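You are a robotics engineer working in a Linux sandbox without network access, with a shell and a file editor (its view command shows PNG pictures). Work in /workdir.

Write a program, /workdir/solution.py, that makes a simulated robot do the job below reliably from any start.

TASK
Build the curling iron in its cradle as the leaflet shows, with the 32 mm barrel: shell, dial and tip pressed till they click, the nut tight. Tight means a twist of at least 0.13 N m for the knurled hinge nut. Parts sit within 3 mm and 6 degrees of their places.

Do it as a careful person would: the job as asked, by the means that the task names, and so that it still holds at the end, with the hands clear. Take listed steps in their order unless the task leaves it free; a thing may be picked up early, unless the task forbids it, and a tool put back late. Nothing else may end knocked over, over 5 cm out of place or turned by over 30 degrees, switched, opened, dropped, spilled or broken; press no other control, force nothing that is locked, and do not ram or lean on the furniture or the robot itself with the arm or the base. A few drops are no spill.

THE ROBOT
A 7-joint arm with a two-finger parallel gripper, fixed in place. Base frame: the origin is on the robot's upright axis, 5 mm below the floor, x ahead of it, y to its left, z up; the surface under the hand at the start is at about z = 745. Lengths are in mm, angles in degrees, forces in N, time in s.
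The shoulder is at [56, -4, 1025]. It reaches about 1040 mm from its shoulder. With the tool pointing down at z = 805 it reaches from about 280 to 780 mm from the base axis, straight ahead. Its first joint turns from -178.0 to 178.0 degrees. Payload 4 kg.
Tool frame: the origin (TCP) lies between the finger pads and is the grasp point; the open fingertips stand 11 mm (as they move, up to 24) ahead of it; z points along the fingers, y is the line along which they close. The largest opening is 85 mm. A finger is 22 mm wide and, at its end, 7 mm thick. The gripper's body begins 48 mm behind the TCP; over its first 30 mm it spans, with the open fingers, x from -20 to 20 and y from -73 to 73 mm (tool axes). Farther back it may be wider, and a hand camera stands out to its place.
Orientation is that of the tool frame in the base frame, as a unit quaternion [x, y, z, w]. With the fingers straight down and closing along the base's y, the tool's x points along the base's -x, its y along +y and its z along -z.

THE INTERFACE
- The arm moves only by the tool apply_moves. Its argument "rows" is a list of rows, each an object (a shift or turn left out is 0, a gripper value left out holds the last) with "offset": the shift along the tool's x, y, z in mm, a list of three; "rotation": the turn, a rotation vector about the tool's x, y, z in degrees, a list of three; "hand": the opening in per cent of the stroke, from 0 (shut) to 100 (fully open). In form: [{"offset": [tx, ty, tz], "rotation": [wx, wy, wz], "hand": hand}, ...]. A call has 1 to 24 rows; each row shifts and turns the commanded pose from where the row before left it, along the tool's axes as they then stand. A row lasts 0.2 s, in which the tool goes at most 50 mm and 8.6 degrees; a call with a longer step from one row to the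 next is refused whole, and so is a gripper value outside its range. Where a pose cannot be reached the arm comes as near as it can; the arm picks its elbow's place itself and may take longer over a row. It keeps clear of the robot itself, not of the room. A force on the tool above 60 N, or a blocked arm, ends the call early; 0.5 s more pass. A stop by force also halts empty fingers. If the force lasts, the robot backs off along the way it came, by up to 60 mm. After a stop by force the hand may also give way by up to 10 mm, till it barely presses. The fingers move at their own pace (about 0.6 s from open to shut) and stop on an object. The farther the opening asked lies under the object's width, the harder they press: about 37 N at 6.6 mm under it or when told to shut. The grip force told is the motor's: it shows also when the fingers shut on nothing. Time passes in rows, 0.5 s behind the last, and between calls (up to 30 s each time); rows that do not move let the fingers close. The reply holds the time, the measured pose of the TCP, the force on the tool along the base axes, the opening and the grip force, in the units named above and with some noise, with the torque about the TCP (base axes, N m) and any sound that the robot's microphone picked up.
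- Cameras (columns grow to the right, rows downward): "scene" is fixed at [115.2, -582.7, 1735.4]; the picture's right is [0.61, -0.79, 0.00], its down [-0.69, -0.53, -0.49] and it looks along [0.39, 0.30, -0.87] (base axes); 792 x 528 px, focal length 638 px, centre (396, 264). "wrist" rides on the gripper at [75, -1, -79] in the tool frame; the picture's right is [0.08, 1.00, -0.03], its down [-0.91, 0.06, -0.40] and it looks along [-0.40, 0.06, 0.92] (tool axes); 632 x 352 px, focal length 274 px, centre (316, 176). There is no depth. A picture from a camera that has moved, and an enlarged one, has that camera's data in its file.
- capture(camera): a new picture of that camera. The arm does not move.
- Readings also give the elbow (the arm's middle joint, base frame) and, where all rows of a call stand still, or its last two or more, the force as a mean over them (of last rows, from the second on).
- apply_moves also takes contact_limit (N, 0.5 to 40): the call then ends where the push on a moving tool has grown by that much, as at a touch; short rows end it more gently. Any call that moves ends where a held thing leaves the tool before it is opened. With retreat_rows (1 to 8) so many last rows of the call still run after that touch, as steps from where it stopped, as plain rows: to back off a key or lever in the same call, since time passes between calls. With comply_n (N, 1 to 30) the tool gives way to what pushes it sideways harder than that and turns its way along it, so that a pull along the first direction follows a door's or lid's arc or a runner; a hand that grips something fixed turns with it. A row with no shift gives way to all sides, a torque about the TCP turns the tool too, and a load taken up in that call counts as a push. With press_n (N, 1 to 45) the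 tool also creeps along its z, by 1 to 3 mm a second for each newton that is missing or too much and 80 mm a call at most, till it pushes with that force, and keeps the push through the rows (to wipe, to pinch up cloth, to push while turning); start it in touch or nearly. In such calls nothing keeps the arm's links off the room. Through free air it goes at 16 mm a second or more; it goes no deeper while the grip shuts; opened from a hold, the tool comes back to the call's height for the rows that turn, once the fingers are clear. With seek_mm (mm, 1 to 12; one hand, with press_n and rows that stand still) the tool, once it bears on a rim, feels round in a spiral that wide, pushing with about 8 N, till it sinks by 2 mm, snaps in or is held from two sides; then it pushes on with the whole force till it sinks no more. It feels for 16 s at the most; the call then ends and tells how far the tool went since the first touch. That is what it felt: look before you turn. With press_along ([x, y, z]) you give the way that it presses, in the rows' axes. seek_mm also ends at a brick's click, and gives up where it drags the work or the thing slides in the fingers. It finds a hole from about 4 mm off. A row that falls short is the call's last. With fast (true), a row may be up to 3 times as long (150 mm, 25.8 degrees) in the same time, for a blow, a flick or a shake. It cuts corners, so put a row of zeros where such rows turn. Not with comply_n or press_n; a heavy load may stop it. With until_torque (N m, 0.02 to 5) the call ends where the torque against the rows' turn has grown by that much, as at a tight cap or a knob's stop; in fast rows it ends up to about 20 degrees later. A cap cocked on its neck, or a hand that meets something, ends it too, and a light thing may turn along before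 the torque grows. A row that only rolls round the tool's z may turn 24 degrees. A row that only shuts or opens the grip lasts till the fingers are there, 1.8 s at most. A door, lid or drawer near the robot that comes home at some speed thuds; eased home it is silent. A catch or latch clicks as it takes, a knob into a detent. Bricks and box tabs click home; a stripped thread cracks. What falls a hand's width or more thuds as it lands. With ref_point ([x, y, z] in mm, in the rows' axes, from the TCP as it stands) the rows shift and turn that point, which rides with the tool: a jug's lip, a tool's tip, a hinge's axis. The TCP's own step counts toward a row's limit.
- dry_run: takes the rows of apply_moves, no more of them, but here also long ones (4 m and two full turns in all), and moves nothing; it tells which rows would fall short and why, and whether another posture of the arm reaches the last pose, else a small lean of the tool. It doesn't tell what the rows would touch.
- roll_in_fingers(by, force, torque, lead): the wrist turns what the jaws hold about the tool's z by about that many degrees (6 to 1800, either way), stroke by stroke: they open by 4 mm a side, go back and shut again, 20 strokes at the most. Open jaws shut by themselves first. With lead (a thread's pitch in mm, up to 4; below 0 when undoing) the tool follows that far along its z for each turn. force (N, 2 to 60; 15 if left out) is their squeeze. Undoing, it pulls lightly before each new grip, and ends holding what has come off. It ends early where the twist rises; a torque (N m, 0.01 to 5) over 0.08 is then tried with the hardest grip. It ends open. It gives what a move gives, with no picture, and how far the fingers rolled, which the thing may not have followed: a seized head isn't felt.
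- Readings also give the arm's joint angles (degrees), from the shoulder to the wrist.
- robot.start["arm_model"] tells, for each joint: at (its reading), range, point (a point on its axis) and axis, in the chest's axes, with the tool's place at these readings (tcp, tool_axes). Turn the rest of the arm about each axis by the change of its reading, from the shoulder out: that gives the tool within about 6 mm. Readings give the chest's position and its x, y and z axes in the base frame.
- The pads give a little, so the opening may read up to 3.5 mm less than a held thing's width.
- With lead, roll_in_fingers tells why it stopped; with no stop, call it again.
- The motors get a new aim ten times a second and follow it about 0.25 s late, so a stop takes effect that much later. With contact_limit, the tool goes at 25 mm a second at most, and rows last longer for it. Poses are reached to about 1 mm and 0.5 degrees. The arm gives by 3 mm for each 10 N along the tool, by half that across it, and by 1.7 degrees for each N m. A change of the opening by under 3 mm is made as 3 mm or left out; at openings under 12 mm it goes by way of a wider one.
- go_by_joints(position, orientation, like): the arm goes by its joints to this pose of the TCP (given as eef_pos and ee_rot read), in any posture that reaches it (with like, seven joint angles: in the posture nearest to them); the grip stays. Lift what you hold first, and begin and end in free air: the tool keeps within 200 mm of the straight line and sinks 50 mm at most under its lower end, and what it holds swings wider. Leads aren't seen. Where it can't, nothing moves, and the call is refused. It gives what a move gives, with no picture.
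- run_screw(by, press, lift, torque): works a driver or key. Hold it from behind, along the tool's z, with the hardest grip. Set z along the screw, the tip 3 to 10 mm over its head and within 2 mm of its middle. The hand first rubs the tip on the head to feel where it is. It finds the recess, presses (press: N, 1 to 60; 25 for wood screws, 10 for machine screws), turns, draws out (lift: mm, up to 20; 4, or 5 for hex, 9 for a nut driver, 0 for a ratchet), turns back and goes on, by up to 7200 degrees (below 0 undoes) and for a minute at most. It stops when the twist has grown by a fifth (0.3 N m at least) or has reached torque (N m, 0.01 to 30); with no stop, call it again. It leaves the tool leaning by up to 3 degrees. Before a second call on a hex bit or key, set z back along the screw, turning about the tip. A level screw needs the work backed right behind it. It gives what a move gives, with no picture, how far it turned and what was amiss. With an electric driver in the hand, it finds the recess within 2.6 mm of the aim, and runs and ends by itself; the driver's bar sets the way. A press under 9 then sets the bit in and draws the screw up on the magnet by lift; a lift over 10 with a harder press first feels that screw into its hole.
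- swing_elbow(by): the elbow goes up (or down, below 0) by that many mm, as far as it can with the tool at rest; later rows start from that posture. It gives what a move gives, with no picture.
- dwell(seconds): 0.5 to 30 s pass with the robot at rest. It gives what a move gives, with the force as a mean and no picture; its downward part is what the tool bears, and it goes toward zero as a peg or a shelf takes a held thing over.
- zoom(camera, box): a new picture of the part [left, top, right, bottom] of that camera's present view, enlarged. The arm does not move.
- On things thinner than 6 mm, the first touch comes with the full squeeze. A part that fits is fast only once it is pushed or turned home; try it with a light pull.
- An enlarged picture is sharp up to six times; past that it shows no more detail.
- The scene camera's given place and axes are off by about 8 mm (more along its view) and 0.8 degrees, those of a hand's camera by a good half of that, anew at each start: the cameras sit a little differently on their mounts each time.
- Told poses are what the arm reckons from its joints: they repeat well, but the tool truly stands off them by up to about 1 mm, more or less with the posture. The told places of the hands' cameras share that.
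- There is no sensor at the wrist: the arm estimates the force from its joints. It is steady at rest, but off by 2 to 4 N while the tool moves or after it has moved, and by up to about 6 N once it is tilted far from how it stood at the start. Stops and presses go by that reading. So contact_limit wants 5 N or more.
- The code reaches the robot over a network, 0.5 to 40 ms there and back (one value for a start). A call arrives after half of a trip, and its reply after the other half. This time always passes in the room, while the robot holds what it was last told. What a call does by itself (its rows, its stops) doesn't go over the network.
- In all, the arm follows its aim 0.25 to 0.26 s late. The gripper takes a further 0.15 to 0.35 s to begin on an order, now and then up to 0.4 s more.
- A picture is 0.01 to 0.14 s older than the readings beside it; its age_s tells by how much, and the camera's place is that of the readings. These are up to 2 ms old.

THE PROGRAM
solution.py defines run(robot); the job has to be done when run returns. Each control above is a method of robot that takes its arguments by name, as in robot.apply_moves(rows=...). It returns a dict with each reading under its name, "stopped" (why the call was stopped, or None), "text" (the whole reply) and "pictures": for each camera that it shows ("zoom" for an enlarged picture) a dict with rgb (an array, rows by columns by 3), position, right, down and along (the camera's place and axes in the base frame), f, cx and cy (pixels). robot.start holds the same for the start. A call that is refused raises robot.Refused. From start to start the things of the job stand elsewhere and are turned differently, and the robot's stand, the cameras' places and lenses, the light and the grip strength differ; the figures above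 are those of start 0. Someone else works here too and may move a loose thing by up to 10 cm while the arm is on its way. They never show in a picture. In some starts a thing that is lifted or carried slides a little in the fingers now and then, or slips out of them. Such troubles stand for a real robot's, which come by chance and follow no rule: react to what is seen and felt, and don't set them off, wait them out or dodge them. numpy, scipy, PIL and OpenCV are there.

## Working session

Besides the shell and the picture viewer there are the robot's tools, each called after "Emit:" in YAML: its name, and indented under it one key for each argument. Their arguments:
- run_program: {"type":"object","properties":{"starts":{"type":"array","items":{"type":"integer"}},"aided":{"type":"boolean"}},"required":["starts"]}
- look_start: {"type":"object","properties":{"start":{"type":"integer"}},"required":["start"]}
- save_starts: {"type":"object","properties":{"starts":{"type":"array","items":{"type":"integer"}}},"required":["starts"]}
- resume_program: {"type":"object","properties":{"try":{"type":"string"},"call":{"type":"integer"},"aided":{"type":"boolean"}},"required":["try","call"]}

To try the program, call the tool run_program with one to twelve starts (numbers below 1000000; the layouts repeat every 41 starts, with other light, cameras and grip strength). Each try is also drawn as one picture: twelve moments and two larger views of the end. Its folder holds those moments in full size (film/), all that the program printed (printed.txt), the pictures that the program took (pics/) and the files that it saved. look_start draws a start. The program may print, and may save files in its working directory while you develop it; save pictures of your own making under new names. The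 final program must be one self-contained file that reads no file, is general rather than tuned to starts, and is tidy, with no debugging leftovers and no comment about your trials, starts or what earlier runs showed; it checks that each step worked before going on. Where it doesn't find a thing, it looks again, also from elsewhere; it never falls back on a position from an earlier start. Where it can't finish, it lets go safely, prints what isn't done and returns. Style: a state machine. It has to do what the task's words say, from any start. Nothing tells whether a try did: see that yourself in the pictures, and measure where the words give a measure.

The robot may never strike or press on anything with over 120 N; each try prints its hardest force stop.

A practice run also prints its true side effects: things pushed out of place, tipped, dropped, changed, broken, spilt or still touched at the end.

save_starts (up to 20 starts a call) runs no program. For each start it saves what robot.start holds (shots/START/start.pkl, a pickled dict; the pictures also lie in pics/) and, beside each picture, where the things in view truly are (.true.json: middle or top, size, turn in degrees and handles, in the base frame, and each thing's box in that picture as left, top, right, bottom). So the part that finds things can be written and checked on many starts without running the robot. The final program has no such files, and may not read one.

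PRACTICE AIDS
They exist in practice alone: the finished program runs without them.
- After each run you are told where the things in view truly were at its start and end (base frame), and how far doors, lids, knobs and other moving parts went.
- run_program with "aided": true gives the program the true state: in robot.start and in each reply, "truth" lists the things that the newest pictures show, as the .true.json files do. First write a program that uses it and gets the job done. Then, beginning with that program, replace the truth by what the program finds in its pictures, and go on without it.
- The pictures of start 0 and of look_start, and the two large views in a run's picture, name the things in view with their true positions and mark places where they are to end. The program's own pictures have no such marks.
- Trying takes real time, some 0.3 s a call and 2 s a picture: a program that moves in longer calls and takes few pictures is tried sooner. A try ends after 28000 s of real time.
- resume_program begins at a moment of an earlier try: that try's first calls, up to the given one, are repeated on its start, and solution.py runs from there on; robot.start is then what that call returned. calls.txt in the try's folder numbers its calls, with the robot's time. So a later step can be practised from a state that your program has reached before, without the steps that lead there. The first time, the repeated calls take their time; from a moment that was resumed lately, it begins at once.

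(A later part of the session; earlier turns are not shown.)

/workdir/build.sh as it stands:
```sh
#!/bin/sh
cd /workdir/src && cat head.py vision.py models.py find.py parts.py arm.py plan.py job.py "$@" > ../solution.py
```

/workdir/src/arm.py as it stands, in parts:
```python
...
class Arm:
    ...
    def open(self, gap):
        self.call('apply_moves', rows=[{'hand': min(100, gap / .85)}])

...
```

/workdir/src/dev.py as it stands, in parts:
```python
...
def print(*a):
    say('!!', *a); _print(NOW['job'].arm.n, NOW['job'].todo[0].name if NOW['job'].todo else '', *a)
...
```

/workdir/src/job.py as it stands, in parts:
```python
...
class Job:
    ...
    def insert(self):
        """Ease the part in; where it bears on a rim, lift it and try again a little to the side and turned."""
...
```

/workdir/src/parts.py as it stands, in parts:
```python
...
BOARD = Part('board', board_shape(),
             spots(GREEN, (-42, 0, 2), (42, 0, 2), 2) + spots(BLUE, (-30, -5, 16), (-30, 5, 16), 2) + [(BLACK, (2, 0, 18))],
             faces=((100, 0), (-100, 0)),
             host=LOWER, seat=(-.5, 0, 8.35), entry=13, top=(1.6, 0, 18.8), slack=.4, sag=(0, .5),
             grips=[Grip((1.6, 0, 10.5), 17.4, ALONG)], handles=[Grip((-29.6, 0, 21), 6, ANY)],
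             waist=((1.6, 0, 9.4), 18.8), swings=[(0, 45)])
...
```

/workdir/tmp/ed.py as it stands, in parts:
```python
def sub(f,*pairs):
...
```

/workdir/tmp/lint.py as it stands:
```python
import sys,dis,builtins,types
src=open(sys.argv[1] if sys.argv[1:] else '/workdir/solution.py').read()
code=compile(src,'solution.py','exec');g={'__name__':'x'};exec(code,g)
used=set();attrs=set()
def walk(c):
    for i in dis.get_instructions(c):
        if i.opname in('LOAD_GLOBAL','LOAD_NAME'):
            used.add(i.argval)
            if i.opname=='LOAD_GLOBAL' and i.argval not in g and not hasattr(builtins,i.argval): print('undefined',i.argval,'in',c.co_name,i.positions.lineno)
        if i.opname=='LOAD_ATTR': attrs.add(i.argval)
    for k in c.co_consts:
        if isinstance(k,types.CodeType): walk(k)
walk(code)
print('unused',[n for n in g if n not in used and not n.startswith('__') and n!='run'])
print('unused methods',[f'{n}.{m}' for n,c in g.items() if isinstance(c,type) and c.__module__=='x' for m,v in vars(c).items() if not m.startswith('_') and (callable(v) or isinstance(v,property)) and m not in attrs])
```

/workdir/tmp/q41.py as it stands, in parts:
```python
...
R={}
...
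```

```bash
cd /workdir && cat tmp/q41.py && cat src/dev.py && cat tmp/ed.py
```

```text
import re,glob,sys,numpy as np
np.set_printoptions(precision=1,suppress=True,linewidth=200)
R={}
for f in sorted(sum([glob.glob('/workdir/runs/'+g+'/log.txt') for g in sys.argv[1:]],[])):
    t=open(f).read()
    for m in re.finditer(r'CARRY (.*?) \n(.*?)(?=\n\d+ t\d+ cpu\d+ (?:RECOVER|INSPECT))',t,re.S):
        name,b=m.groups()
        if 'INSERT' not in b: continue
        ins=re.split(r'\n\d+ t\d+',b.split('INSERT')[1])[0]
        errs=[list(map(float,e.split())) for e in re.findall(r'err \[(.*?)\]',ins)]
        h=re.findall(r'sight_host.*\[(.*?)\]',b);h=list(map(float,h[0].split())) if h else [0]*6
        s=re.findall(r'sight_built.*\[(.*?)\]',b);s=list(map(float,s[0].split())) if s else [np.nan]*6
        R.setdefault(name,[]).append([len(errs),*h[:2],*errs[-1][:2],s[0],s[1],s[4],s[5]])
for k,v in R.items():
    v=np.array(v);print(k,'tries',''.join(str(min(9,int(x))) for x in v[:,0]))
    print('    host',v[:,1:3].mean(0),v[:,1:3].std(0),'err',v[:,3:5].mean(0),v[:,3:5].std(0),'corr',[round(float(np.corrcoef(v[:,1+i],v[:,3+i])[0,1]),1) for i in (0,1)] if v[:,1].any() else '','built x,y,pitch,yaw',np.nanmean(v[:,5:],0),np.nanstd(v[:,5:],0))


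# ---- development hooks
import pickle, time, sys, os, traceback
np.set_printoptions(precision=2, suppress=True, linewidth=200)
LOG, LINES, NOW = [], [], {'state': ''}
def say(*a): LINES.append(' '.join(str(x) for x in a))
_print = print
def print(*a):
    say('!!', *a); _print(NOW['job'].arm.n, NOW['job'].todo[0].name if NOW['job'].todo else '', *a)
def xyy(T): return np.r_[T[:3, 3], Rotation.from_matrix(T[:3, :3]).as_euler('ZYX', degrees=True)]
_call, _shot = Arm.call, Arm.shot
def call(self, name, **a):
    self.n = getattr(self, 'n', 0) + 1
    r = _call(self, name, **a)
    if r.get('truth'): self.truth = r['truth']
    if name not in ('capture', 'zoom'):
        base = 'clock eef_pos ee_rot ft_force moment finger_gap gripper_force joint elbow chest mean joints stopped truth'.split()
        extra = [l for l in r['text'].split('\n') if l.strip() and l.split(':')[0].split()[0] not in base]
        job = NOW['job']; fine = NOW.get('state') in FINE
        if name != 'swing_elbow' and (extra or r['stopped'] or (fine and 'contact_limit' in a) or a.get('rows', [{}])[0].get('hand') == 0 and NOW.get('state') == 'take'):
            e = ''
            if fine: e = 'err %s rot %s' % (job.bench.at[CRADLE][:3, :3].T @ (self.pose - job.goal)[:3, 3], change(job.goal, self.pose, job.bench.at[CRADLE])[3:].round(1))
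            say('     ', self.n, name[:5], a.get('contact_limit', ''), e, 'F', r.get('mean force', r['ft_force']), 'gap', r['finger_gap'], (r['stopped'] or '').split(': the force on the tool changed')[0], ' | '.join(extra))
    return r
FINE = ('insert', 'press', 'screw', 'release', 'check', 'lay', 'twist')
def shot(self, box=None):
    s = _shot(self, box)
    self.k = getattr(self, 'k', 0) + 1
    s.meta = dict(k=self.k, n=self.n, kind='wrist' if box is None else 'zoom', T=self.pose, gap=self.gap, fix=self.camera_fix)
    return s
Arm.call, Arm.shot = call, shot
ALL = [CRADLE, LEAFLET, COLUMN, *PLAINEST_FIRST]
BYSHAPE = {id(t.shape): t for t in ALL}
BYSHAPE.update({id(t.peg): Thing('peg ' + t.name, t.peg) for t in STEPS if t.peg})
def record(tag, shots, thing, T, fit):
    LOG.append(dict(tag=tag, shots=[s.meta for s in shots], name=thing.name, T=fit.pose, T0=T, share=fit.share, part=NOW['job'].todo[0].name if NOW['job'].todo else '', state=NOW['state'],
                    hiders=[(BYSHAPE[id(s)].name, K) for s, K in shots[0].hiders[1:] if id(s) in BYSHAPE] if shots else [], truth=getattr(NOW['job'].arm, 'truth', None)))
    job = NOW['job']; F = T
    if tag == 'sight_held': F = pose(T[:3, 3], job.arm.pose[:3, :3])
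    say('   #%d' % (len(LOG) - 1), tag, thing.name, len(shots), '%.2f' % fit.share, change(T, fit.pose, F))
_refine, _match, _calibrate = refine, match, calibrate
def refine(shots, shape, T, *a, **k):
    fit = _refine(shots, shape, T, *a, **k); tag = sys._getframe(1).f_code.co_name
    if tag == '<genexpr>': tag = sys._getframe(2).f_code.co_name
    if tag == 'sight_built': T = NOW['job'].seat(BYSHAPE[id(shape)])
    if tag == 'sight_held': T = NOW['job'].arm.pose @ NOW['job'].held
    if tag == 'sight_host': T = NOW['job'].bench.at[NOW['job'].part.host]
    if hasattr(Job, tag) and id(shape) in BYSHAPE: record(tag, shots, BYSHAPE[id(shape)], T, fit)
    return fit
def match(shots, thing, T, *a, **k):
    fit = _match(shots, thing, T, *a, **k); tag = sys._getframe(1).f_code.co_name
    if hasattr(Job, tag): record(tag, shots, thing, T[0], fit)
    return fit
def calibrate(*a):
    r = _calibrate(*a); say('   calib', xyy(r[0])[:4], change(np.eye(4), r[1]), '%.2f' % r[2]); return r
def traced(name):
    inner = getattr(Job, name)
    def state(self):
        NOW['state'] = name; t = time.process_time()
        more = ''
        if name == 'take': more = 'polar %s final %s opening %s width %s' % (self.arm.kinematics.polar(self.goal).round(), self.grasp.final, self.grasp.opening, self.grasp.width)
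        say(getattr(self.arm, 'n', 0), 't%.0f cpu%.0f' % (self.arm.reply['clock'], t), name.upper(), self.todo[0].name if self.todo else '', more)
        SNAPS.append(snapshot(self, name))
        return inner(self)
    state.__name__ = name
    setattr(Job, name, state)
SNAPS = []
def snapshot(job, state):
    d = {k: v for k, v in vars(job).items() if k not in ('arm', 'bench', 'todo', 'overview', 'failed', 'grasp', 'find_cradle', 'faults')}
    return pickle.loads(pickle.dumps(dict(n=getattr(job.arm, 'n', 0), state=state, job=d, todo=[p.name for p in job.todo], grasp=job.grasp and tuple(job.grasp), at={t.name: T for t, T in job.bench.at.items()}, table=job.bench.table,
        outline=job.bench.outline, fix=job.arm.camera_fix, aim=job.arm.aim, mount=job.arm.mount, start=NOW['start'])))
_names = list(vars(Job))
for _n in _names[_names.index('find_cradle'):]:
    if not _n.startswith('_') and _n not in ('sits_well', 'let_go'): traced(_n)
def run(robot):
    S = globals().get('RESUME')
    if S:
        now = robot.start; robot.start = dict(S['start']); robot.start['pictures'] = {'wrist': dict(S['start']['pictures']['wrist'], rgb=np.zeros((352, 632, 3), np.uint8))}
    NOW['start'] = dict(robot.start, truth=None, pictures={'wrist': dict(robot.start['pictures']['wrist'], rgb=None)})
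    job = NOW['job'] = Job(robot)
    if S:
        by = {t.name: t for t in ALL}; a = job.arm; a._read(now); a.aim, a.camera_fix, a.n = S['aim'], S['fix'], S['n']
        vars(job).update(S['job']); job.todo = [by[n] for n in S['todo']]; job.grasp = S['grasp'] and Grasp(*S['grasp'])
        job.bench.at = {by[n]: T for n, T in S['at'].items()}; job.bench.table = S['table']; job.bench.outline = S['outline'] if 'outline' in S else cv2.convexHull(np.float32(np.vstack([np.array(S['covered']) + d for d in ((50, 0), (-50, 0), (0, 50), (0, -50))])))
        job.find_cradle = getattr(job, S['state'])
    global PATIENCE; PATIENCE = 3
    try: job.run()
    except Exception: print(traceback.format_exc()[-900:])
    finally:
        _print('cpu %.0f' % time.process_time())
        pickle.dump(LOG, open('log.pkl', 'wb')); pickle.dump(SNAPS, open('snaps.pkl', 'wb')); open('log.txt', 'w').write('\n'.join(LINES) + '\n')
def sub(f,*pairs):
    p='/workdir/src/%s.py'%f if '/' not in f else f
    s=open(p).read()
    for a,b in zip(pairs[::2],pairs[1::2]):
        if isinstance(a,tuple):
            i=s.index(a[0]);j=s.index(a[1],i+1) if a[1] else len(s);s=s[:i]+b+s[j:]
        else:
            assert s.count(a)==1,(s.count(a),a);s=s.replace(a,b)
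    open(p,'w').write(s)
```

```bash
cd /workdir && cat src/head.py src/arm.py src/plan.py
```

```text
"""Builds a curling iron in its cradle, part by part, in the order of the leaflet.

Lengths are in mm, angles in degrees, forces in N. A pose is a 4 x 4 matrix.
"""
from collections import namedtuple
from dataclasses import dataclass
from functools import cached_property, lru_cache
from itertools import chain, cycle, product

import cv2
import numpy as np
from scipy.optimize import least_squares
from scipy.spatial.transform import Rotation

# ---------------------------------------------------------------- poses

X, Y, Z = np.eye(3)


def rot(vector):
    return cv2.Rodrigues(np.radians(np.array(vector, float)))[0]


def rotvec(R):
    return Rotation.from_matrix(R).as_rotvec(degrees=True)


def pose(position=(0, 0, 0), R=np.eye(3)):
    T = np.eye(4)
    T[:3, 3], T[:3, :3] = position, R
    return T


def flat(x=0, y=0, z=0, yaw=0):
    return pose((x, y, z), rot(yaw * Z))


def down(position, yaw, pitch=0, roll=0):
    """A tool pose with the fingers down and the camera's side toward the yaw."""
    return pose(position, rot(yaw * Z) @ rot(180 * X) @ rot(pitch * Y) @ rot(roll * X))


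def inv(T):
    return pose(-T[:3, :3].T @ T[:3, 3], T[:3, :3].T)


def apply(T, points):
    return np.asarray(points, float) @ T[:3, :3].T + T[:3, 3]


def raised(T, height):
    return flat(z=height) @ T


def moved(T, frame, d):
    """T shifted and turned by the six numbers d along and about the frame's axes."""
    T = frame @ pose(d[:3], rot(d[3:])) @ inv(frame) @ T
    U, _, V = np.linalg.svd(T[:3, :3])
    return pose(T[:3, 3], U @ V)


def change(A, B, frame=None):
    """The six numbers that move A onto B, along and about the frame's axes."""
    frame = A if frame is None else frame
    D = inv(frame) @ B @ inv(A) @ frame
    return np.r_[D[:3, 3], rotvec(D[:3, :3])]


def straight(A, B, step, turn=8):
    """Poses from A to B, no more than a step and a turn apart."""
    d = change(A, B)
    n = max(1, int(np.ceil(norm(d[:3]) / step)), int(np.ceil(norm(d[3:]) / turn)))
    return [moved(A, A, d * (i + 1) / n) for i in range(n)]


def heading(vector):
    return np.degrees(np.arctan2(vector[1], vector[0]))


def angle(a, b):
    return np.degrees(np.arctan2(norm(np.cross(a, b)), a @ b))


def tilt(T):
    return angle(T[:3, 2], Z)


def tipping(a, b):
    """The rotation vector of the least turn from the direction a to the direction b."""
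    axis = np.cross(a, b)
    return axis * angle(a, b) / max(norm(axis), 1e-9)


def norm(v):
    return np.linalg.norm(v, axis=-1)


# ---------------------------------------------------------------- the arm

class Trouble(Exception):
    """A step didn't go as it should."""


class Kinematics:
    """The arm's joints, to tell beforehand which poses it reaches with its elbow up."""

    def __init__(self, start):
        model = start['arm_model']
        chest = pose(start['chest position'], np.array(start['chest axes']).T)
        self.at, self.range = np.array(model['at']), np.array(model['range'])
        self.points = apply(chest, model['point'])
        self.axes = np.array(model['axis']) @ chest[:3, :3].T
        self.axes /= norm(self.axes)[:, None]
        self.tool = chest @ pose(model['tcp'], Rotation.from_matrix(np.array(model['tool_axes']).T).as_matrix())
        self.column = self.points[0] * (1, 1, 0)
        self.wrist = (self.tool[:3, 3] - self.points[5]) @ self.tool[:3, 2]

    def forward(self, joints):
        T, points, axes = np.eye(4), [], []
        for point, axis, turn in zip(self.points, self.axes, joints - self.at):
            points.append(apply(T, point))
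            axes.append(T[:3, :3] @ axis)
            R = rot(axis * turn)
            T = T @ pose(point - R @ point, R)
        return T @ self.tool, np.array(points), np.array(axes)

    def joints(self, T):
        """Joint angles for this pose, or None."""
        _, azimuth, _, spin, _, _ = self.polar(T)
        q, ease = np.array([azimuth, 35, 0, 70, 0, 75, spin]), np.array([1, 1, .2, 1, 1, 1, 1])
        for _ in range(40):
            F, points, axes = self.forward(q)
            error = np.r_[T[:3, 3] - F[:3, 3], 5 * rotvec(T[:3, :3] @ F[:3, :3].T)]
            if norm(error) < .2:
                return q
            J = np.vstack([np.cross(axes, F[:3, 3] - points).T, 286 * axes.T])
            step = ease * (J.T @ np.linalg.solve((J * ease) @ J.T + 25 * np.eye(6), error))
            q = q + np.degrees(step) * min(1, .4 / abs(step).max())
        return None

    def spare(self, joints):
        """By how much these angles are within the range that is comfortable to work in."""
        left = np.minimum(joints - self.range[:, 0], self.range[:, 1] - joints)
        return min(left.min() - 4, (left[6] - 20) / 4, (joints[3] - 22) / 3)

    def polar(self, T):
        """A pose as the wrist's radius and azimuth, the TCP's height, and the hand's spin and two leans."""
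        wrist = T[:3, 3] - self.wrist * T[:3, 2] - self.column
        R = rot(-heading(wrist) * Z) @ T[:3, :3] @ rot(180 * X)
        lean = tipping(Z, R[:, 2])
        return np.array([norm(wrist[:2]), heading(wrist), T[2, 3], heading(rot(-lean) @ R[:, 0]), *lean[:2]])

    def from_polar(self, c):
        radius, azimuth, height, spin, *lean = c
        R = rot(azimuth * Z) @ rot((*lean, 0)) @ rot(spin * Z) @ rot(180 * X)
        position = self.column + radius * rot(azimuth * Z)[:, 0] + self.wrist * R[:, 2]
        return pose((*position[:2], height), R)

    def arc(self, A, B):
        """Poses from A to B, a row apart, round the robot's column and within the last joint's range."""
        a, b = self.polar(A), self.polar(B)
        radius, azimuth, height, spin, *lean = b - a
        way = norm([radius, np.radians(azimuth) * (max(a[0], b[0]) + 100), height]) + 5 * norm(lean)
        turn = abs(azimuth + spin) + norm(lean)
        n = max(1, int(np.ceil(way / 44)), int(np.ceil(turn / 8)))
        return [self.from_polar(a + (b - a) * (i + 1) / n) for i in range(n)]


class Arm:
    """The robot's controls in the base frame. `aim` is the pose that the arm was last told."""

    def __init__(self, robot):
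        self.robot, self.heard = robot, ''
        self._read(robot.start)
        self.aim = self.pose
        self.kinematics = Kinematics(robot.start)
        picture = robot.start['pictures']['wrist']
        self.lens = dict(picture, rgb=np.zeros_like(picture['rgb']))
        self.mount, self.camera_fix = inv(self.pose) @ camera_of(picture), np.eye(4)

    def _read(self, reply):
        self.reply, self.at_rest = reply, False
        self.pose = pose(reply['eef_pos'], Rotation.from_quat(reply['ee_rot']).as_matrix())

    def call(self, name, **arguments):
        reply = getattr(self.robot, name)(**arguments)
        if name not in ('capture', 'zoom'):
            self._read(reply)
            self.heard += reply['text']
        return reply

    def rest(self):
        if not self.at_rest:
            self.call('dwell', seconds=.6)
            self.at_rest = True

    @property
    def gap(self):
        return self.reply['finger_gap']

    def follow(self, poses, **options):
        """Pass through these poses, a row each. Tells whether the arm came to the end without a touch."""
        for i in range(0, len(poses), 24):
            path = [self.aim, *poses[i:i + 24]]
            steps = [change(A, B) for A, B in zip(path, path[1:])]
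            rows = [{'offset': d[:3].tolist(), 'rotation': d[3:].tolist()} for d in steps]
            reply = self.call('apply_moves', rows=rows, **options)
            if 'as much as was asked' in (reply['stopped'] or ''):
                self.aim = self._stopped_at(path)
                return False
            if reply['stopped'] or 'out of reach' in reply['text']:
                self.aim = self.pose
                raise Trouble(reply['stopped'] or 'out of reach')
            self.aim = path[-1]
        off = change(self.aim, self.pose)
        if 'contact_limit' not in options:
            self.aim = moved(self.aim, self.aim, off * (.5 if norm(off[:3]) < 1.2 else .9))
        return True

    def _stopped_at(self, path):
        """Where a stop leaves the aim: on a straight path, as far along it as the tool got."""
        start, way = path[0][:3, 3], path[-1][:3, 3] - path[0][:3, 3]
        if norm(change(path[0], path[-1])[3:]) > 1 or norm(way) < .1:
            return self.pose
        return pose(start + way * ((self.pose[:3, 3] - start) @ way) / (way @ way), path[-1][:3, :3])

    def line(self, T, step=44, **options):
        return self.follow(straight(self.aim, T, step), **options)

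    def settle(self, T, way):
        """Go to a pose, and take up what the readings show it to be off across the way."""
        for tolerance in (.25, .3, .35, .4, .5):
            self.line(T)
            if norm(np.cross(way, (T - self.pose)[:3, 3])) < tolerance:
                break

    def push(self, direction, force):
        """Push till the force is reached, and ease off there."""
        return not self.line(pose(direction * (12 + .6 * force)) @ self.aim, step=1.6, contact_limit=force)

    def raise_elbow(self):
        if abs(self.reply['joint angles'][2]) > 28:
            self.call('swing_elbow', by=300)

    def jump(self, T):
        """Go to a pose by the joints, into the posture with the elbow up."""
        self.call('go_by_joints', position=T[:3, 3].tolist(), like=self.kinematics.joints(T).tolist(),
                  orientation=Rotation.from_matrix(T[:3, :3]).as_quat().tolist())
        self.aim = T

    def open(self, gap):
        self.call('apply_moves', rows=[{'hand': min(100, gap / .85)}])

    def shut(self):
        self.open(0)

    def view(self, T):
        """The empty picture that the hand's camera would have at this pose of the tool."""
        camera = T @ self.mount
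        axes = dict(zip(('right', 'down', 'along', 'position'), camera[:3].T))
        return Shot(dict(self.lens, **axes), self.camera_fix, [(hand_shape(round(self.gap)), T)])

    def shot(self, box=None):
        """A picture of the hand's camera, whole or of a box in it. Its data tell the tool's pose best."""
        self.rest()
        if box is None:
            picture = self.call('capture', camera='wrist')['pictures']['wrist']
        else:
            picture = self.call('zoom', camera='wrist', box=[int(b) for b in box])['pictures']['zoom']
        self.pose = camera_of(picture) @ inv(self.mount)
        return Shot(picture, self.camera_fix, [(hand_shape(round(self.gap)), self.pose)])

    def shots(self, points, margin=6, most=3):
        """Enlarged pictures that together show these points, as far as they are in view."""
        view = self.view(self.pose)
        points = np.vstack([points + margin * k * axis for axis in (X, Y) for k in (-1, 1)])
        uv = view.project(points)
        uv = uv[(uv > -20).all(1) & (uv < view.size + 20).all(1)]
        if not len(uv):
            return []
        uv = np.clip(uv, 0, view.size)
        long_side = np.argmax(np.ptp(uv, axis=0) / view.size)
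        count = int(np.clip(np.ceil(2.6 * np.ptp(uv[:, long_side]) / view.size[long_side]), 1, most))
        cuts = np.linspace(uv[:, long_side].min(), uv[:, long_side].max(), count + 1)
        shots = []
        for lo, hi in zip(cuts, cuts[1:]):
            part = uv[(uv[:, long_side] > lo - 8) & (uv[:, long_side] < hi + 8)]
            if len(part):
                size = view.size * np.clip((np.ptp(part, axis=0) / view.size).max(), .2, 1)
                corner = np.clip((part.min(0) + part.max(0) - size) / 2, 0, view.size - size)
                shots.append(self.shot([*corner, *(corner + size)]))
        return shots


# ---------------------------------------------------------------- planning

# A grasp, in the part's frame: the tool's pose, the fingers' gap on the part and before it, whether the part
# can be put in with it, and the direction that is to point up when it is put back on the table.
Grasp = namedtuple('Grasp', 'tool width opening final lands', defaults=(False, Z))


def backed(T, distance):
    """A tool pose drawn back along the fingers."""
    return T @ flat(z=-distance)


def tool_at(grip, yaw, pitch, roll, opening):
    """The tool's pose with the pads at the grip's point and no corner of a fingertip below it."""
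    T = down((*grip.point[:2], 0), yaw, pitch, roll) @ flat(z=10 - fingertips(grip.width))
    corners = list(product((-11, 11), (-opening / 2 - 7, opening / 2 + 7), [fingertips(grip.width)]))
    return raised(T, grip.point[2] - apply(T, corners)[:, 2].min())


@lru_cache(None)
def grasps_of(part):
    """All ways to take a part, with their cost, the best first."""
    options = []
    for rank, grip in enumerate([*part.grips, *part.handles]):
        leans = product((0, 10, 20, 30, 40, 50, -10, -20), (0, -6, 6))
        for (turn, yaw), (pitch, roll), spare in product(enumerate(grip.yaws), leans, (14, 8)):
            askew = 0 if grip.yaws is ANY else abs((yaw + 45) % 90 - 45)
            opening = min(85, round(grip.width + spare + 1.1 * askew))
            final = rank < len(part.grips) and not pitch and not roll
            cost = (4 * rank + .2 * turn + (14 - spare) + 60 * (not final)
                    + max(pitch, -2 * pitch) + 3 * abs(roll) + askew)
            options.append((cost, Grasp(tool_at(grip, yaw, pitch, roll, opening), grip.width, opening, final)))
    return sorted(options, key=lambda option: option[0])


@lru_cache(None)
def turning_grasps(part, up):
    """Ways to take a part that lies with this direction up, so that it can be put down nearer to upright.

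    The hand leans to one side as it takes the part and to the other as it lets go, with its fingertips just
    clear of the table both times. The last resort is not to turn the part, only to bring it to a better place.
    """
    up, hull, options = np.array(up) / norm(up), part.shape.hull, []
    axes = [np.cross(up, Z) / norm(up[:2])] if up[2] > -.9 else [X, -X]
    if abs(up @ part.axis) > .9:
        axes = [rot(yaw * up) @ across(up)[0] for yaw in range(0, 360, 30)]
    swings, spares = enumerate((*part.swings, (0, 0))), (8,) if part.waist else (14, 6)
    for (rank, (lean, turn)), axis, side, spare in product(swings, axes, (1, -1), spares):
        back, lands = rot(lean * axis) @ up, rot(turn * axis) @ up
        closing = side * (np.cross(axis, back) if part.waist else axis)
        R = np.c_[np.cross(back, closing), closing, -back]
        middle, width = part.waist or ((hull.min(0) + hull.max(0)) / 2, np.ptp(hull @ closing))
        opening = round(width + spare)
        corners = np.array(list(product((-11, 11), (-opening / 2 - 7, opening / 2 + 7), [0]))) @ R.T + middle
        ways = np.array([up, lands])
        room = (corners @ ways.T).min(0) - (hull @ ways.T).min(0) - (2, .5)
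        if part.waist or not turn:
            shift = back * min(room / (ways @ back))
        else:
            shift = np.linalg.pinv(ways) @ room
        grasp = Grasp(backed(pose(middle - shift, R), fingertips(width)), width, opening, lands=lands)
        options.append((2 * rank + 100 * (not turn), grasp))
    return sorted(options, key=lambda option: option[0])


def between(a, A, b, B):
    """How far two shapes at their poses are apart, at least."""
    return min(a.distance(apply(inv(A) @ B, b.cloud)).min(), b.distance(apply(inv(B) @ A, a.cloud)).min())


class Bench:
    """Where the things stand, and where there is room between them."""

    def __init__(self, kinematics):
        self.kinematics = kinematics
        self.table = 740.
        self.at = {COLUMN: pose(kinematics.column + self.table * Z)}
        self.outline = None

    def inland(self, points):
        """How far these points lie within the table's outline, at least."""
        return min(cv2.pointPolygonTest(self.outline, p[:2], True) for p in points)

    def others(self, *skip):
        return [(thing.shape, T) for thing, T in self.at.items() if thing not in skip]

    def room(self, shape, T, *skip):
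        """How far a shape at this pose is from the nearest thing, at least."""
        room = 60.
        mine = apply(T, shape.hull)
        for thing, K in self.at.items():
            local, hull = apply(inv(K), mine), thing.shape.hull
            apart = np.maximum(local.min(0) - hull.max(0), hull.min(0) - local.max(0)).max()
            if thing not in skip and apart - thing.margin < room:
                room = min(room, between(shape, T, thing.shape, K) - thing.margin)
        return room

    def off_lane(self, thing, T):
        """How far a thing at this pose is from the lane, beyond the cradle's end, in which the tip is put on."""
        seat = self.at[CRADLE] @ pose(np.sum([LOWER.seat, BARREL.seat, TIP.seat], 0))
        grasp = grasps_of(TIP)[0][1]
        load = (TIP.shape, np.eye(4)), (hand_shape(grasp.opening - 6), grasp.tool)
        return min(between(thing.shape, T, shape, seat @ flat(x) @ K) for shape, K in load for x in (0, -TIP.entry))

    def reaches(self, *poses, barely=False):
        """Whether the arm gets to all these poses, with ease or barely, and with its forearm clear of the leaflet."""
        for T in poses:
            joints = self.kinematics.joints(T)
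            if joints is None or self.kinematics.spare(joints) < -3 * barely:
                return False
            points = self.kinematics.forward(joints)[1]
            forearm = np.linspace(points[3], points[5], 8)
            if LEAFLET in self.at:
                if LEAFLET.shape.distance(apply(inv(self.at[LEAFLET]), forearm)).min() < 75 - 10 * barely:
                    return False
        return True

    def grasp(self, part, T, limit=np.inf, drawback=lambda grasp: 0):
        """The best way to take a part at this pose, or None. The drawback adds to the cost of each."""
        best, elsewhere = None, self.at.get(part)
        self.at[part] = T
        for cost, grasp in grasps_of(part) if tilt(T) < 20 else turning_grasps(part, tuple(T[2, :3].round(2))):
            if cost >= limit:
                break
            G, hand = T @ grasp.tool, hand_shape(grasp.opening)
            radius, _, _, spin, _, _ = self.kinematics.polar(G)
            if not 235 < radius < 735 or abs(spin) > 165 or apply(G, hand.hull)[:, 2].min() < self.table + 1:
                continue
            room = min(self.room(hand, backed(G, d)) for d in (0, 15, 35, 60, 90))
            cost += 8 * max(0, 6 - room) + 200 * max(0, 1.5 - room) + drawback(grasp)
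            if (room > -.5 and cost < limit and self.room(hand, raised(G, 80), part) > 3
                    and self.reaches(G, backed(G, 90), raised(G, 90))):
                best, limit = grasp, cost
        self.at.pop(part) if elsewhere is None else self.at.update({part: elsewhere})
        return best

    def free_place(self, part, held, tool, grasp):
        """A pose on the table, near by, where the held part can be put down and then taken in a better way."""
        now, column = tool @ held, self.kinematics.column
        upright = grasp.lands[2] > .5
        put = part.resting(now[:3, :3], grasp.lands)
        rest = part.resting(put[:3, :3], Z) if upright else put
        options = []
        for radius, azimuth, turn in product(range(330, 680, 30), range(-110, 70, 4), range(-150, 151, 30)):
            yaw = azimuth - heading(now[:3, 3] - column) + turn
            place = flat(*(column + radius * rot(azimuth * Z)[:, 0])[:2], self.table, yaw)
            options.append((norm((place @ put - now)[:2, 3]) + abs(turn), place))
        options.sort(key=lambda option: option[0])
        for room, (_, place) in product((30, 12), options):
            T, G = place @ put, place @ put @ inv(held)
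            if (self.room(part.shape, T) > room and self.room(hand_shape(grasp.opening), G) > room / 2
                    and self.inland(apply(T, part.shape.hull)) > room + 15
                    and self.reaches(G, raised(G, 90), backed(G, 60))
                    and self.grasp(part, place @ rest, limit=15 if upright else 60)):
                return T
        raise Trouble('no free place on the table')

    def route(self, A, B, load):
        """A way from A to B, as low as is safe, in two legs: up and across, and down.

        The load lists (shape, pose in the tool frame).
        """
        k = self.kinematics
        points = np.vstack([apply(T, shape.hull) for shape, T in load])

        def over(T, height):
            return raised(T, max(0, self.table + height - apply(T, points)[:, 2].min()))

        def drawn_in(T, radius, swing):
            _, azimuth, *rest = k.polar(T)
            return k.from_polar([radius, azimuth + swing, *rest])

        def room(S):
            return min(self.room(shape, S @ T) for shape, T in load)

        for swing, height, radius in product((0, -15, 15), (40, 60, 85, 130, 300), (None, 500, 420, 340)):
            stops = [over(A, height), over(B, height)]
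            ends = [(max(room(S), 4) - 3, S[:3, 3]) for S in stops]
            if radius:
                stops[1:1] = [drawn_in(T, radius, swing) for T in stops]
            across = [T for P, Q in zip(stops, stops[1:]) for T in k.arc(P, Q)]
            if self.reaches(*stops, barely=True) and all(
                    room(S) > min(14, *(least + .05 * norm(S[:3, 3] - end) for least, end in ends))
                    for S in [stops[0], *across]):
                return k.arc(A, stops[0]) + across, k.arc(stops[-1], B)
        raise Trouble('no free way')
```

```bash
cd /workdir && python3 tmp/q41.py '05*'; cp -r src src_bak6
```

```text
lower shell tries 111111121211111111128211
    host [0. 0.] [0. 0.] err [0.2 0.2] [0.4 0.2] corr  built x,y,pitch,yaw [0.2 0.3 0.  0. ] [0.4 0.3 0.2 0.1]
32 mm barrel tries 3322242322579932299822232
    host [-0.6 -0. ] [0.8 0.1] err [0.4 0.3] [0.6 0.4] corr [0.1, -0.1] built x,y,pitch,yaw [0.2 0.4 0.  0. ] [0.6 0.4 0.1 0.2]
board tries 111111111191111111211111
    host [ 0.1 -0.1] [0.5 0.3] err [0.1 0.3] [0.4 0.3] corr [0.2, 0.0] built x,y,pitch,yaw [0.3 0.3 0.1 0. ] [0.5 0.5 0.1 0.2]
swivel tries 221111911111111121115111
    host [-0.2  0. ] [0.2 0.3] err [0.1 0.1] [0.3 0.5] corr [-0.1, -0.3] built x,y,pitch,yaw [ 0.   0.2  5.4 -0. ] [0.4 0.4 4.4 0.3]
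button tries 111111111111111111111111
    host [0.1 0. ] [0.1 0.2] err [0.1 0.3] [0.3 0.3] corr [0.0, 0.1] built x,y,pitch,yaw [-0.2  0.2 -0.2  0. ] [0.6 0.6 1.2 0. ]
upper shell tries 22222822299322222229222222
    host [0. 0.] [0. 0.] err [0.1 0. ] [0.4 0.4] corr  built x,y,pitch,yaw [ 0.4 -0.2  0.2  0. ] [0.2 0.3 0.4 0.2]
dial tries 11111111111111111111111
    host [0.2 0.3] [0.3 0.8] err [0.1 0.4] [0.3 0.3] corr [-0.1, 0.0] built x,y,pitch,yaw [ 0.1  0.7  0.1 -0. ] [0.5 0.4 0.5 0. ]
clamp tries 111111111111111111111111
    host [0.8 0.2] [0.3 0.4] err [ 0.  -0.1] [0.3 0.4] corr [-0.1, -0.2] built x,y,pitch,yaw [ 0.4  0.6 -0.5 -0.4] [0.3 0.9 0.4 0.3]
nut tries 1111111111111111111111
    host [-0.1 -0.2] [0.3 0.3] err [ 0.2 -0. ] [0.3 0.3] corr [0.0, -0.3] built x,y,pitch,yaw [ 0.2  0.2  0.8 -0. ] [0.7 0.5 1.3 0. ]
tip tries 911111111111111111111
    host [ 0.5 -0.1] [0.9 0.4] err [ 1.  -0.1] [0.3 0.5] corr [-0.0, 0.2] built x,y,pitch,yaw [ 1.  -0.1  0.5 -0.2] [0.7 0.6 0.9 1. ]
```

```bash
cd /workdir && cat > tmp/q42.py <<'E'
import sys
exec(open('tmp/q41.py').read().split('for k,v in R')[0].replace('sys.argv[1:]','sys.argv[2:]'))
v=np.array(R[sys.argv[1]]);print(v[np.argsort(v[:,1])][:,:7].T)
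E
python3 tmp/q42.py '32 mm barrel' '04[6-9]*' '05*'
```

```text
[[24.  23.   4.  16.   7.   5.   3.   2.   3.   2.   2.   2.  20.   2.   3.   2.   2.   3.   2.   3.   2.   2.   2.   2.   8. ]
 [-2.5 -2.3 -1.5 -1.1 -1.1 -1.1 -0.9 -0.9 -0.8 -0.8 -0.8 -0.8 -0.4 -0.3 -0.2 -0.2  0.   0.   0.   0.   0.   0.  -0.   0.2  1.3]
 [-0.  -0.3  0.  -0.2 -0.1 -0.2 -0.1 -0.   0.   0.1  0.3  0.4  0.2 -0.1 -0.1 -0.   0.   0.   0.   0.   0.   0.   0.  -0.1 -0.2]
 [-1.   1.7 -0.   1.6  0.4  0.6  0.2  0.2  0.4  0.8  0.1 -0.   1.2  0.1  0.1  0.3 -0.1  0.6 -0.  -0.5  0.1  0.8  0.4 -0.1  1.5]
 [-1.2  0.2  0.3 -0.1  0.5  0.3  1.2  0.8  0.1 -0.2  0.6  0.2  0.   0.7  0.4  0.7  0.4  0.6  0.3  0.8  0.4  0.6  0.2  0.4 -0. ]
 [ nan  1.1  0.6  0.7 -0.1  0.1  0.4  0.1  0.6  0.6 -0.  -0.  -0.1  0.1 -0.2  0.   0.1  1.8 -0.3 -0.6 -0.8  1.2  0.3 -0.5  0.4]
 [ nan  0.8  0.5  0.1  0.7  0.6  1.   0.6  0.   0.1  0.9  0.7 -0.6  0.2  0.3  1.1  0.3  0.3  0.2  0.9  0.4  0.6 -0.7  0.5  0.2]]
```

```bash
cd /workdir && python3 tmp/q42.py 'board' '04[6-9]*' '05*' | head -3; python3 tmp/q42.py 'swivel' '04[6-9]*' '05*' | head -3; python3 tmp/q42.py 'upper shell' '04[6-9]*' '05*' | sed -n '1p;4,5p'; grep -l "" runs/05*/log.txt | wc -l; for r in runs/05*; do [ -f $r/log.txt ] && python3 - $r <<'E'
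import re,sys
t=open(sys.argv[1]+'/log.txt').read()
o=[]
for m in re.finditer(r'CARRY (.*?) \n(.*?)(?=\n\d+ t\d+ cpu\d+ (?:RECOVER|INSPECT))',t,re.S):
    name,b=m.groups()
    if 'INSERT' in b:
        n=len(re.findall(r'err \[',re.split(r'\n\d+ t\d+',b.split('INSERT')[1])[0]))
        if n>4 and 'barrel' not in name:o.append((name,n))
if o:print(sys.argv[1],o)
E
done
```

```text
[[ 1.   1.   1.   1.   1.   1.   1.   1.  40.   1.   1.   1.   1.   1.   1.   1.   1.   1.   1.   1.   2.   1.   1.   1. ]
 [-1.  -0.8 -0.6 -0.5 -0.4 -0.2 -0.2 -0.1 -0.1 -0.1 -0.   0.   0.1  0.1  0.1  0.1  0.2  0.3  0.6  0.7  0.7  0.8  0.8  1.4]
 [ 0.1  0.2  0.1 -0.1 -0.3 -0.1 -0.4  0.6  0.3 -0.1 -0.2  0.  -0.1  0.1 -0.2 -0.5 -0.6 -0.1 -0.1 -0.1  0.5  0.1 -0.6 -0. ]
[[ 1.   1.   2.   2.   2.   1.   1.   1.   1.   1.   9.   1.   1.   1.   1.   1.   1.   5.   1.   1.   1.   1.   1.   1. ]
 [-0.5 -0.5 -0.5 -0.4 -0.4 -0.3 -0.3 -0.3 -0.3 -0.3 -0.3 -0.2 -0.2 -0.2 -0.2 -0.2 -0.2 -0.2 -0.1 -0.1  0.   0.1  0.2  0.6]
 [-0.3  0.2  0.1 -0.  -0.2  0.1 -0.3  0.9  0.4 -0.1  0.   0.1  0.1  0.1  0.1  0.  -0.1  0.   0.1  0.2 -0.5 -0.1 -0.3  0. ]
[[ 2.   2.   2.   2.   2.   8.   2.   2.   2.  24.  24.   3.   2.   2.   2.   2.   2.   2.   2.  45.   2.   2.   2.   2.   2.   2. ]
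 [ 0.3  0.  -0.1  0.1  0.1  0.7  0.1 -0.6  0.2 -0.1 -1.4  0.2 -0.1  0.2  0.4  0.1  0.1  0.   0.1  0.1  0.   0.   0.7  0.3  0.2  0.3]
 [ 0.   0.1  0.1 -0.2  0.4 -0.1  0.2 -0.3  0.1 -1.3 -0.2 -0.2 -0.3  0.7 -0.3  0.5  0.1  0.   0.9  0.3  0.4 -0.  -0.3  0.1  0.9 -0.3]
25
runs/050_start125 [('tip', 17)]
runs/050_start134 [('upper shell', 8)]
runs/050_start135 [('swivel', 9)]
runs/052_start136 [('upper shell', 24), ('upper shell', 24)]
runs/052_start138 [('board', 40)]
runs/053_start140 [('upper shell', 45)]
runs/053_start169 [('lower shell', 8), ('swivel', 5)]
```

```bash
cd /workdir && cat > tmp/e17.py <<'E'
import sys;sys.path.insert(0,'tmp')
from ed import sub
sub('parts',"    play: tuple = (.8, .8, 0, 0, 0, .3)     # how far the host may have shifted and turned","    play: tuple = ()        # how far the host may have shifted and turned since it was measured",
"seat=(84.5, 0, 16.8), play=(), ","seat=(84.5, 0, 16.8), ",
"seat=(0, 0, 17.4), play=(), ","seat=(0, 0, 17.4), ",
"seat=(69.5, 0, 8.35)","seat=(68.9, 0, 8.35)",
"host=BOARD, seat=(30.5, 0, 12.1), entry=11,","host=BOARD, seat=(30.5, 0, 12.1), play=(.8, .8, 0, 0, 0, .3),\n              entry=11,")
E
python3 tmp/e17.py && ./build.sh dev.py && python3 tmp/lint.py; cat tmp/lg.sh; tmp/lg.sh 053_138 'CHECK clamp' 14
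```

```text
unused ['os']
unused methods ['Job.twist', 'Job.press', 'Job.lay', 'Job.screw']
#!/bin/sh
# lg.sh RUN_START 'from regex' N
d=$(echo $1 | sed 's/_/_start/'); awk "/$2/{f=1} f" /workdir/runs/$d/log.txt | head -${3:-30} | sed 's/stopped in row/r/; s/apply //; s/  */ /g' | cut -c1-150
660 t734 cpu55 CHECK clamp 
 #121 sight_cradle cradle 1 0.92 [ 0.05 -0.15 0.21 -0. -0. -0.02]
 #122 sight_built clamp 6 0.88 [ 0.45 2.29 1.59 6.95 -1.67 -1.2 ]
 #123 sight_built clamp 6 0.88 [ 0.48 2.28 1.56 6.97 -1.69 -1.2 ]
!! check: the clamp does not sit as it should
673 t743 cpu56 RECOVER clamp 
673 t743 cpu56 APPROACH clamp 
 #124 sight clamp 3 0.89 [-0.14 0.09 0.01 0.01 0.03 0.2 ]
 #125 sight clamp 3 0.90 [-0.09 -0.07 -0. 0. 0. 0.01]
685 t753 cpu56 TAKE clamp polar [486. -36. 794. 90. -2. -7.] final True opening 19 width 5.4
 691 F [0.74, -0.07, 1.17] gap 5.7 
 #126 sight_held clamp 3 0.93 [-0.04 -0.29 -0.1 -0.25 -0.09 -0.2 ]
 #127 sight_held clamp 3 0.90 [-0.15 -0.1 0.02 -0.64 -0.17 -0.16]
696 t761 cpu57 CARRY clamp 
```

```bash
cd /workdir && for f in runs/04[4-9]*/log.txt runs/05*/log.txt; do awk '/CHECK clamp/{f=1} f&&/sight_built/{gsub(/[\[\]]/," ");printf "%s(%s) ", $9,$7; exit}' $f; done; echo
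```

```text
3.(1.28) 0.45(0.75) 6.18(2.23) 3.94(1.2) 0.31(-0.19) 0.93(0.77) 3.13(1.36) 0.68(0.54) 0.46(0.18) 1.75(1.28) 1.03(0.42) 0.79(0.66) 1.15(0.67) 0.35(0.4) 3.1(1.31) 0.95(0.75) 0.36(-0.51) 1.6(1.18) 0.57(-0.98) 1.39(1.27) 2.37(1.22) 4.8(2.07) 2.28(0.24) 0.72(0.43) 3.35(1.29) 0.77(0.99) 2.54(0.19) 0.7(-0.93) 1.89(0.31) 4.18(1.41) 2.18(0.12) 6.95(2.29) 3.72(1.32) 2.15(-0.2) 0.96(0.82) 0.08(-0.69) 1.17(0.49) 1.12(0.58) 
```

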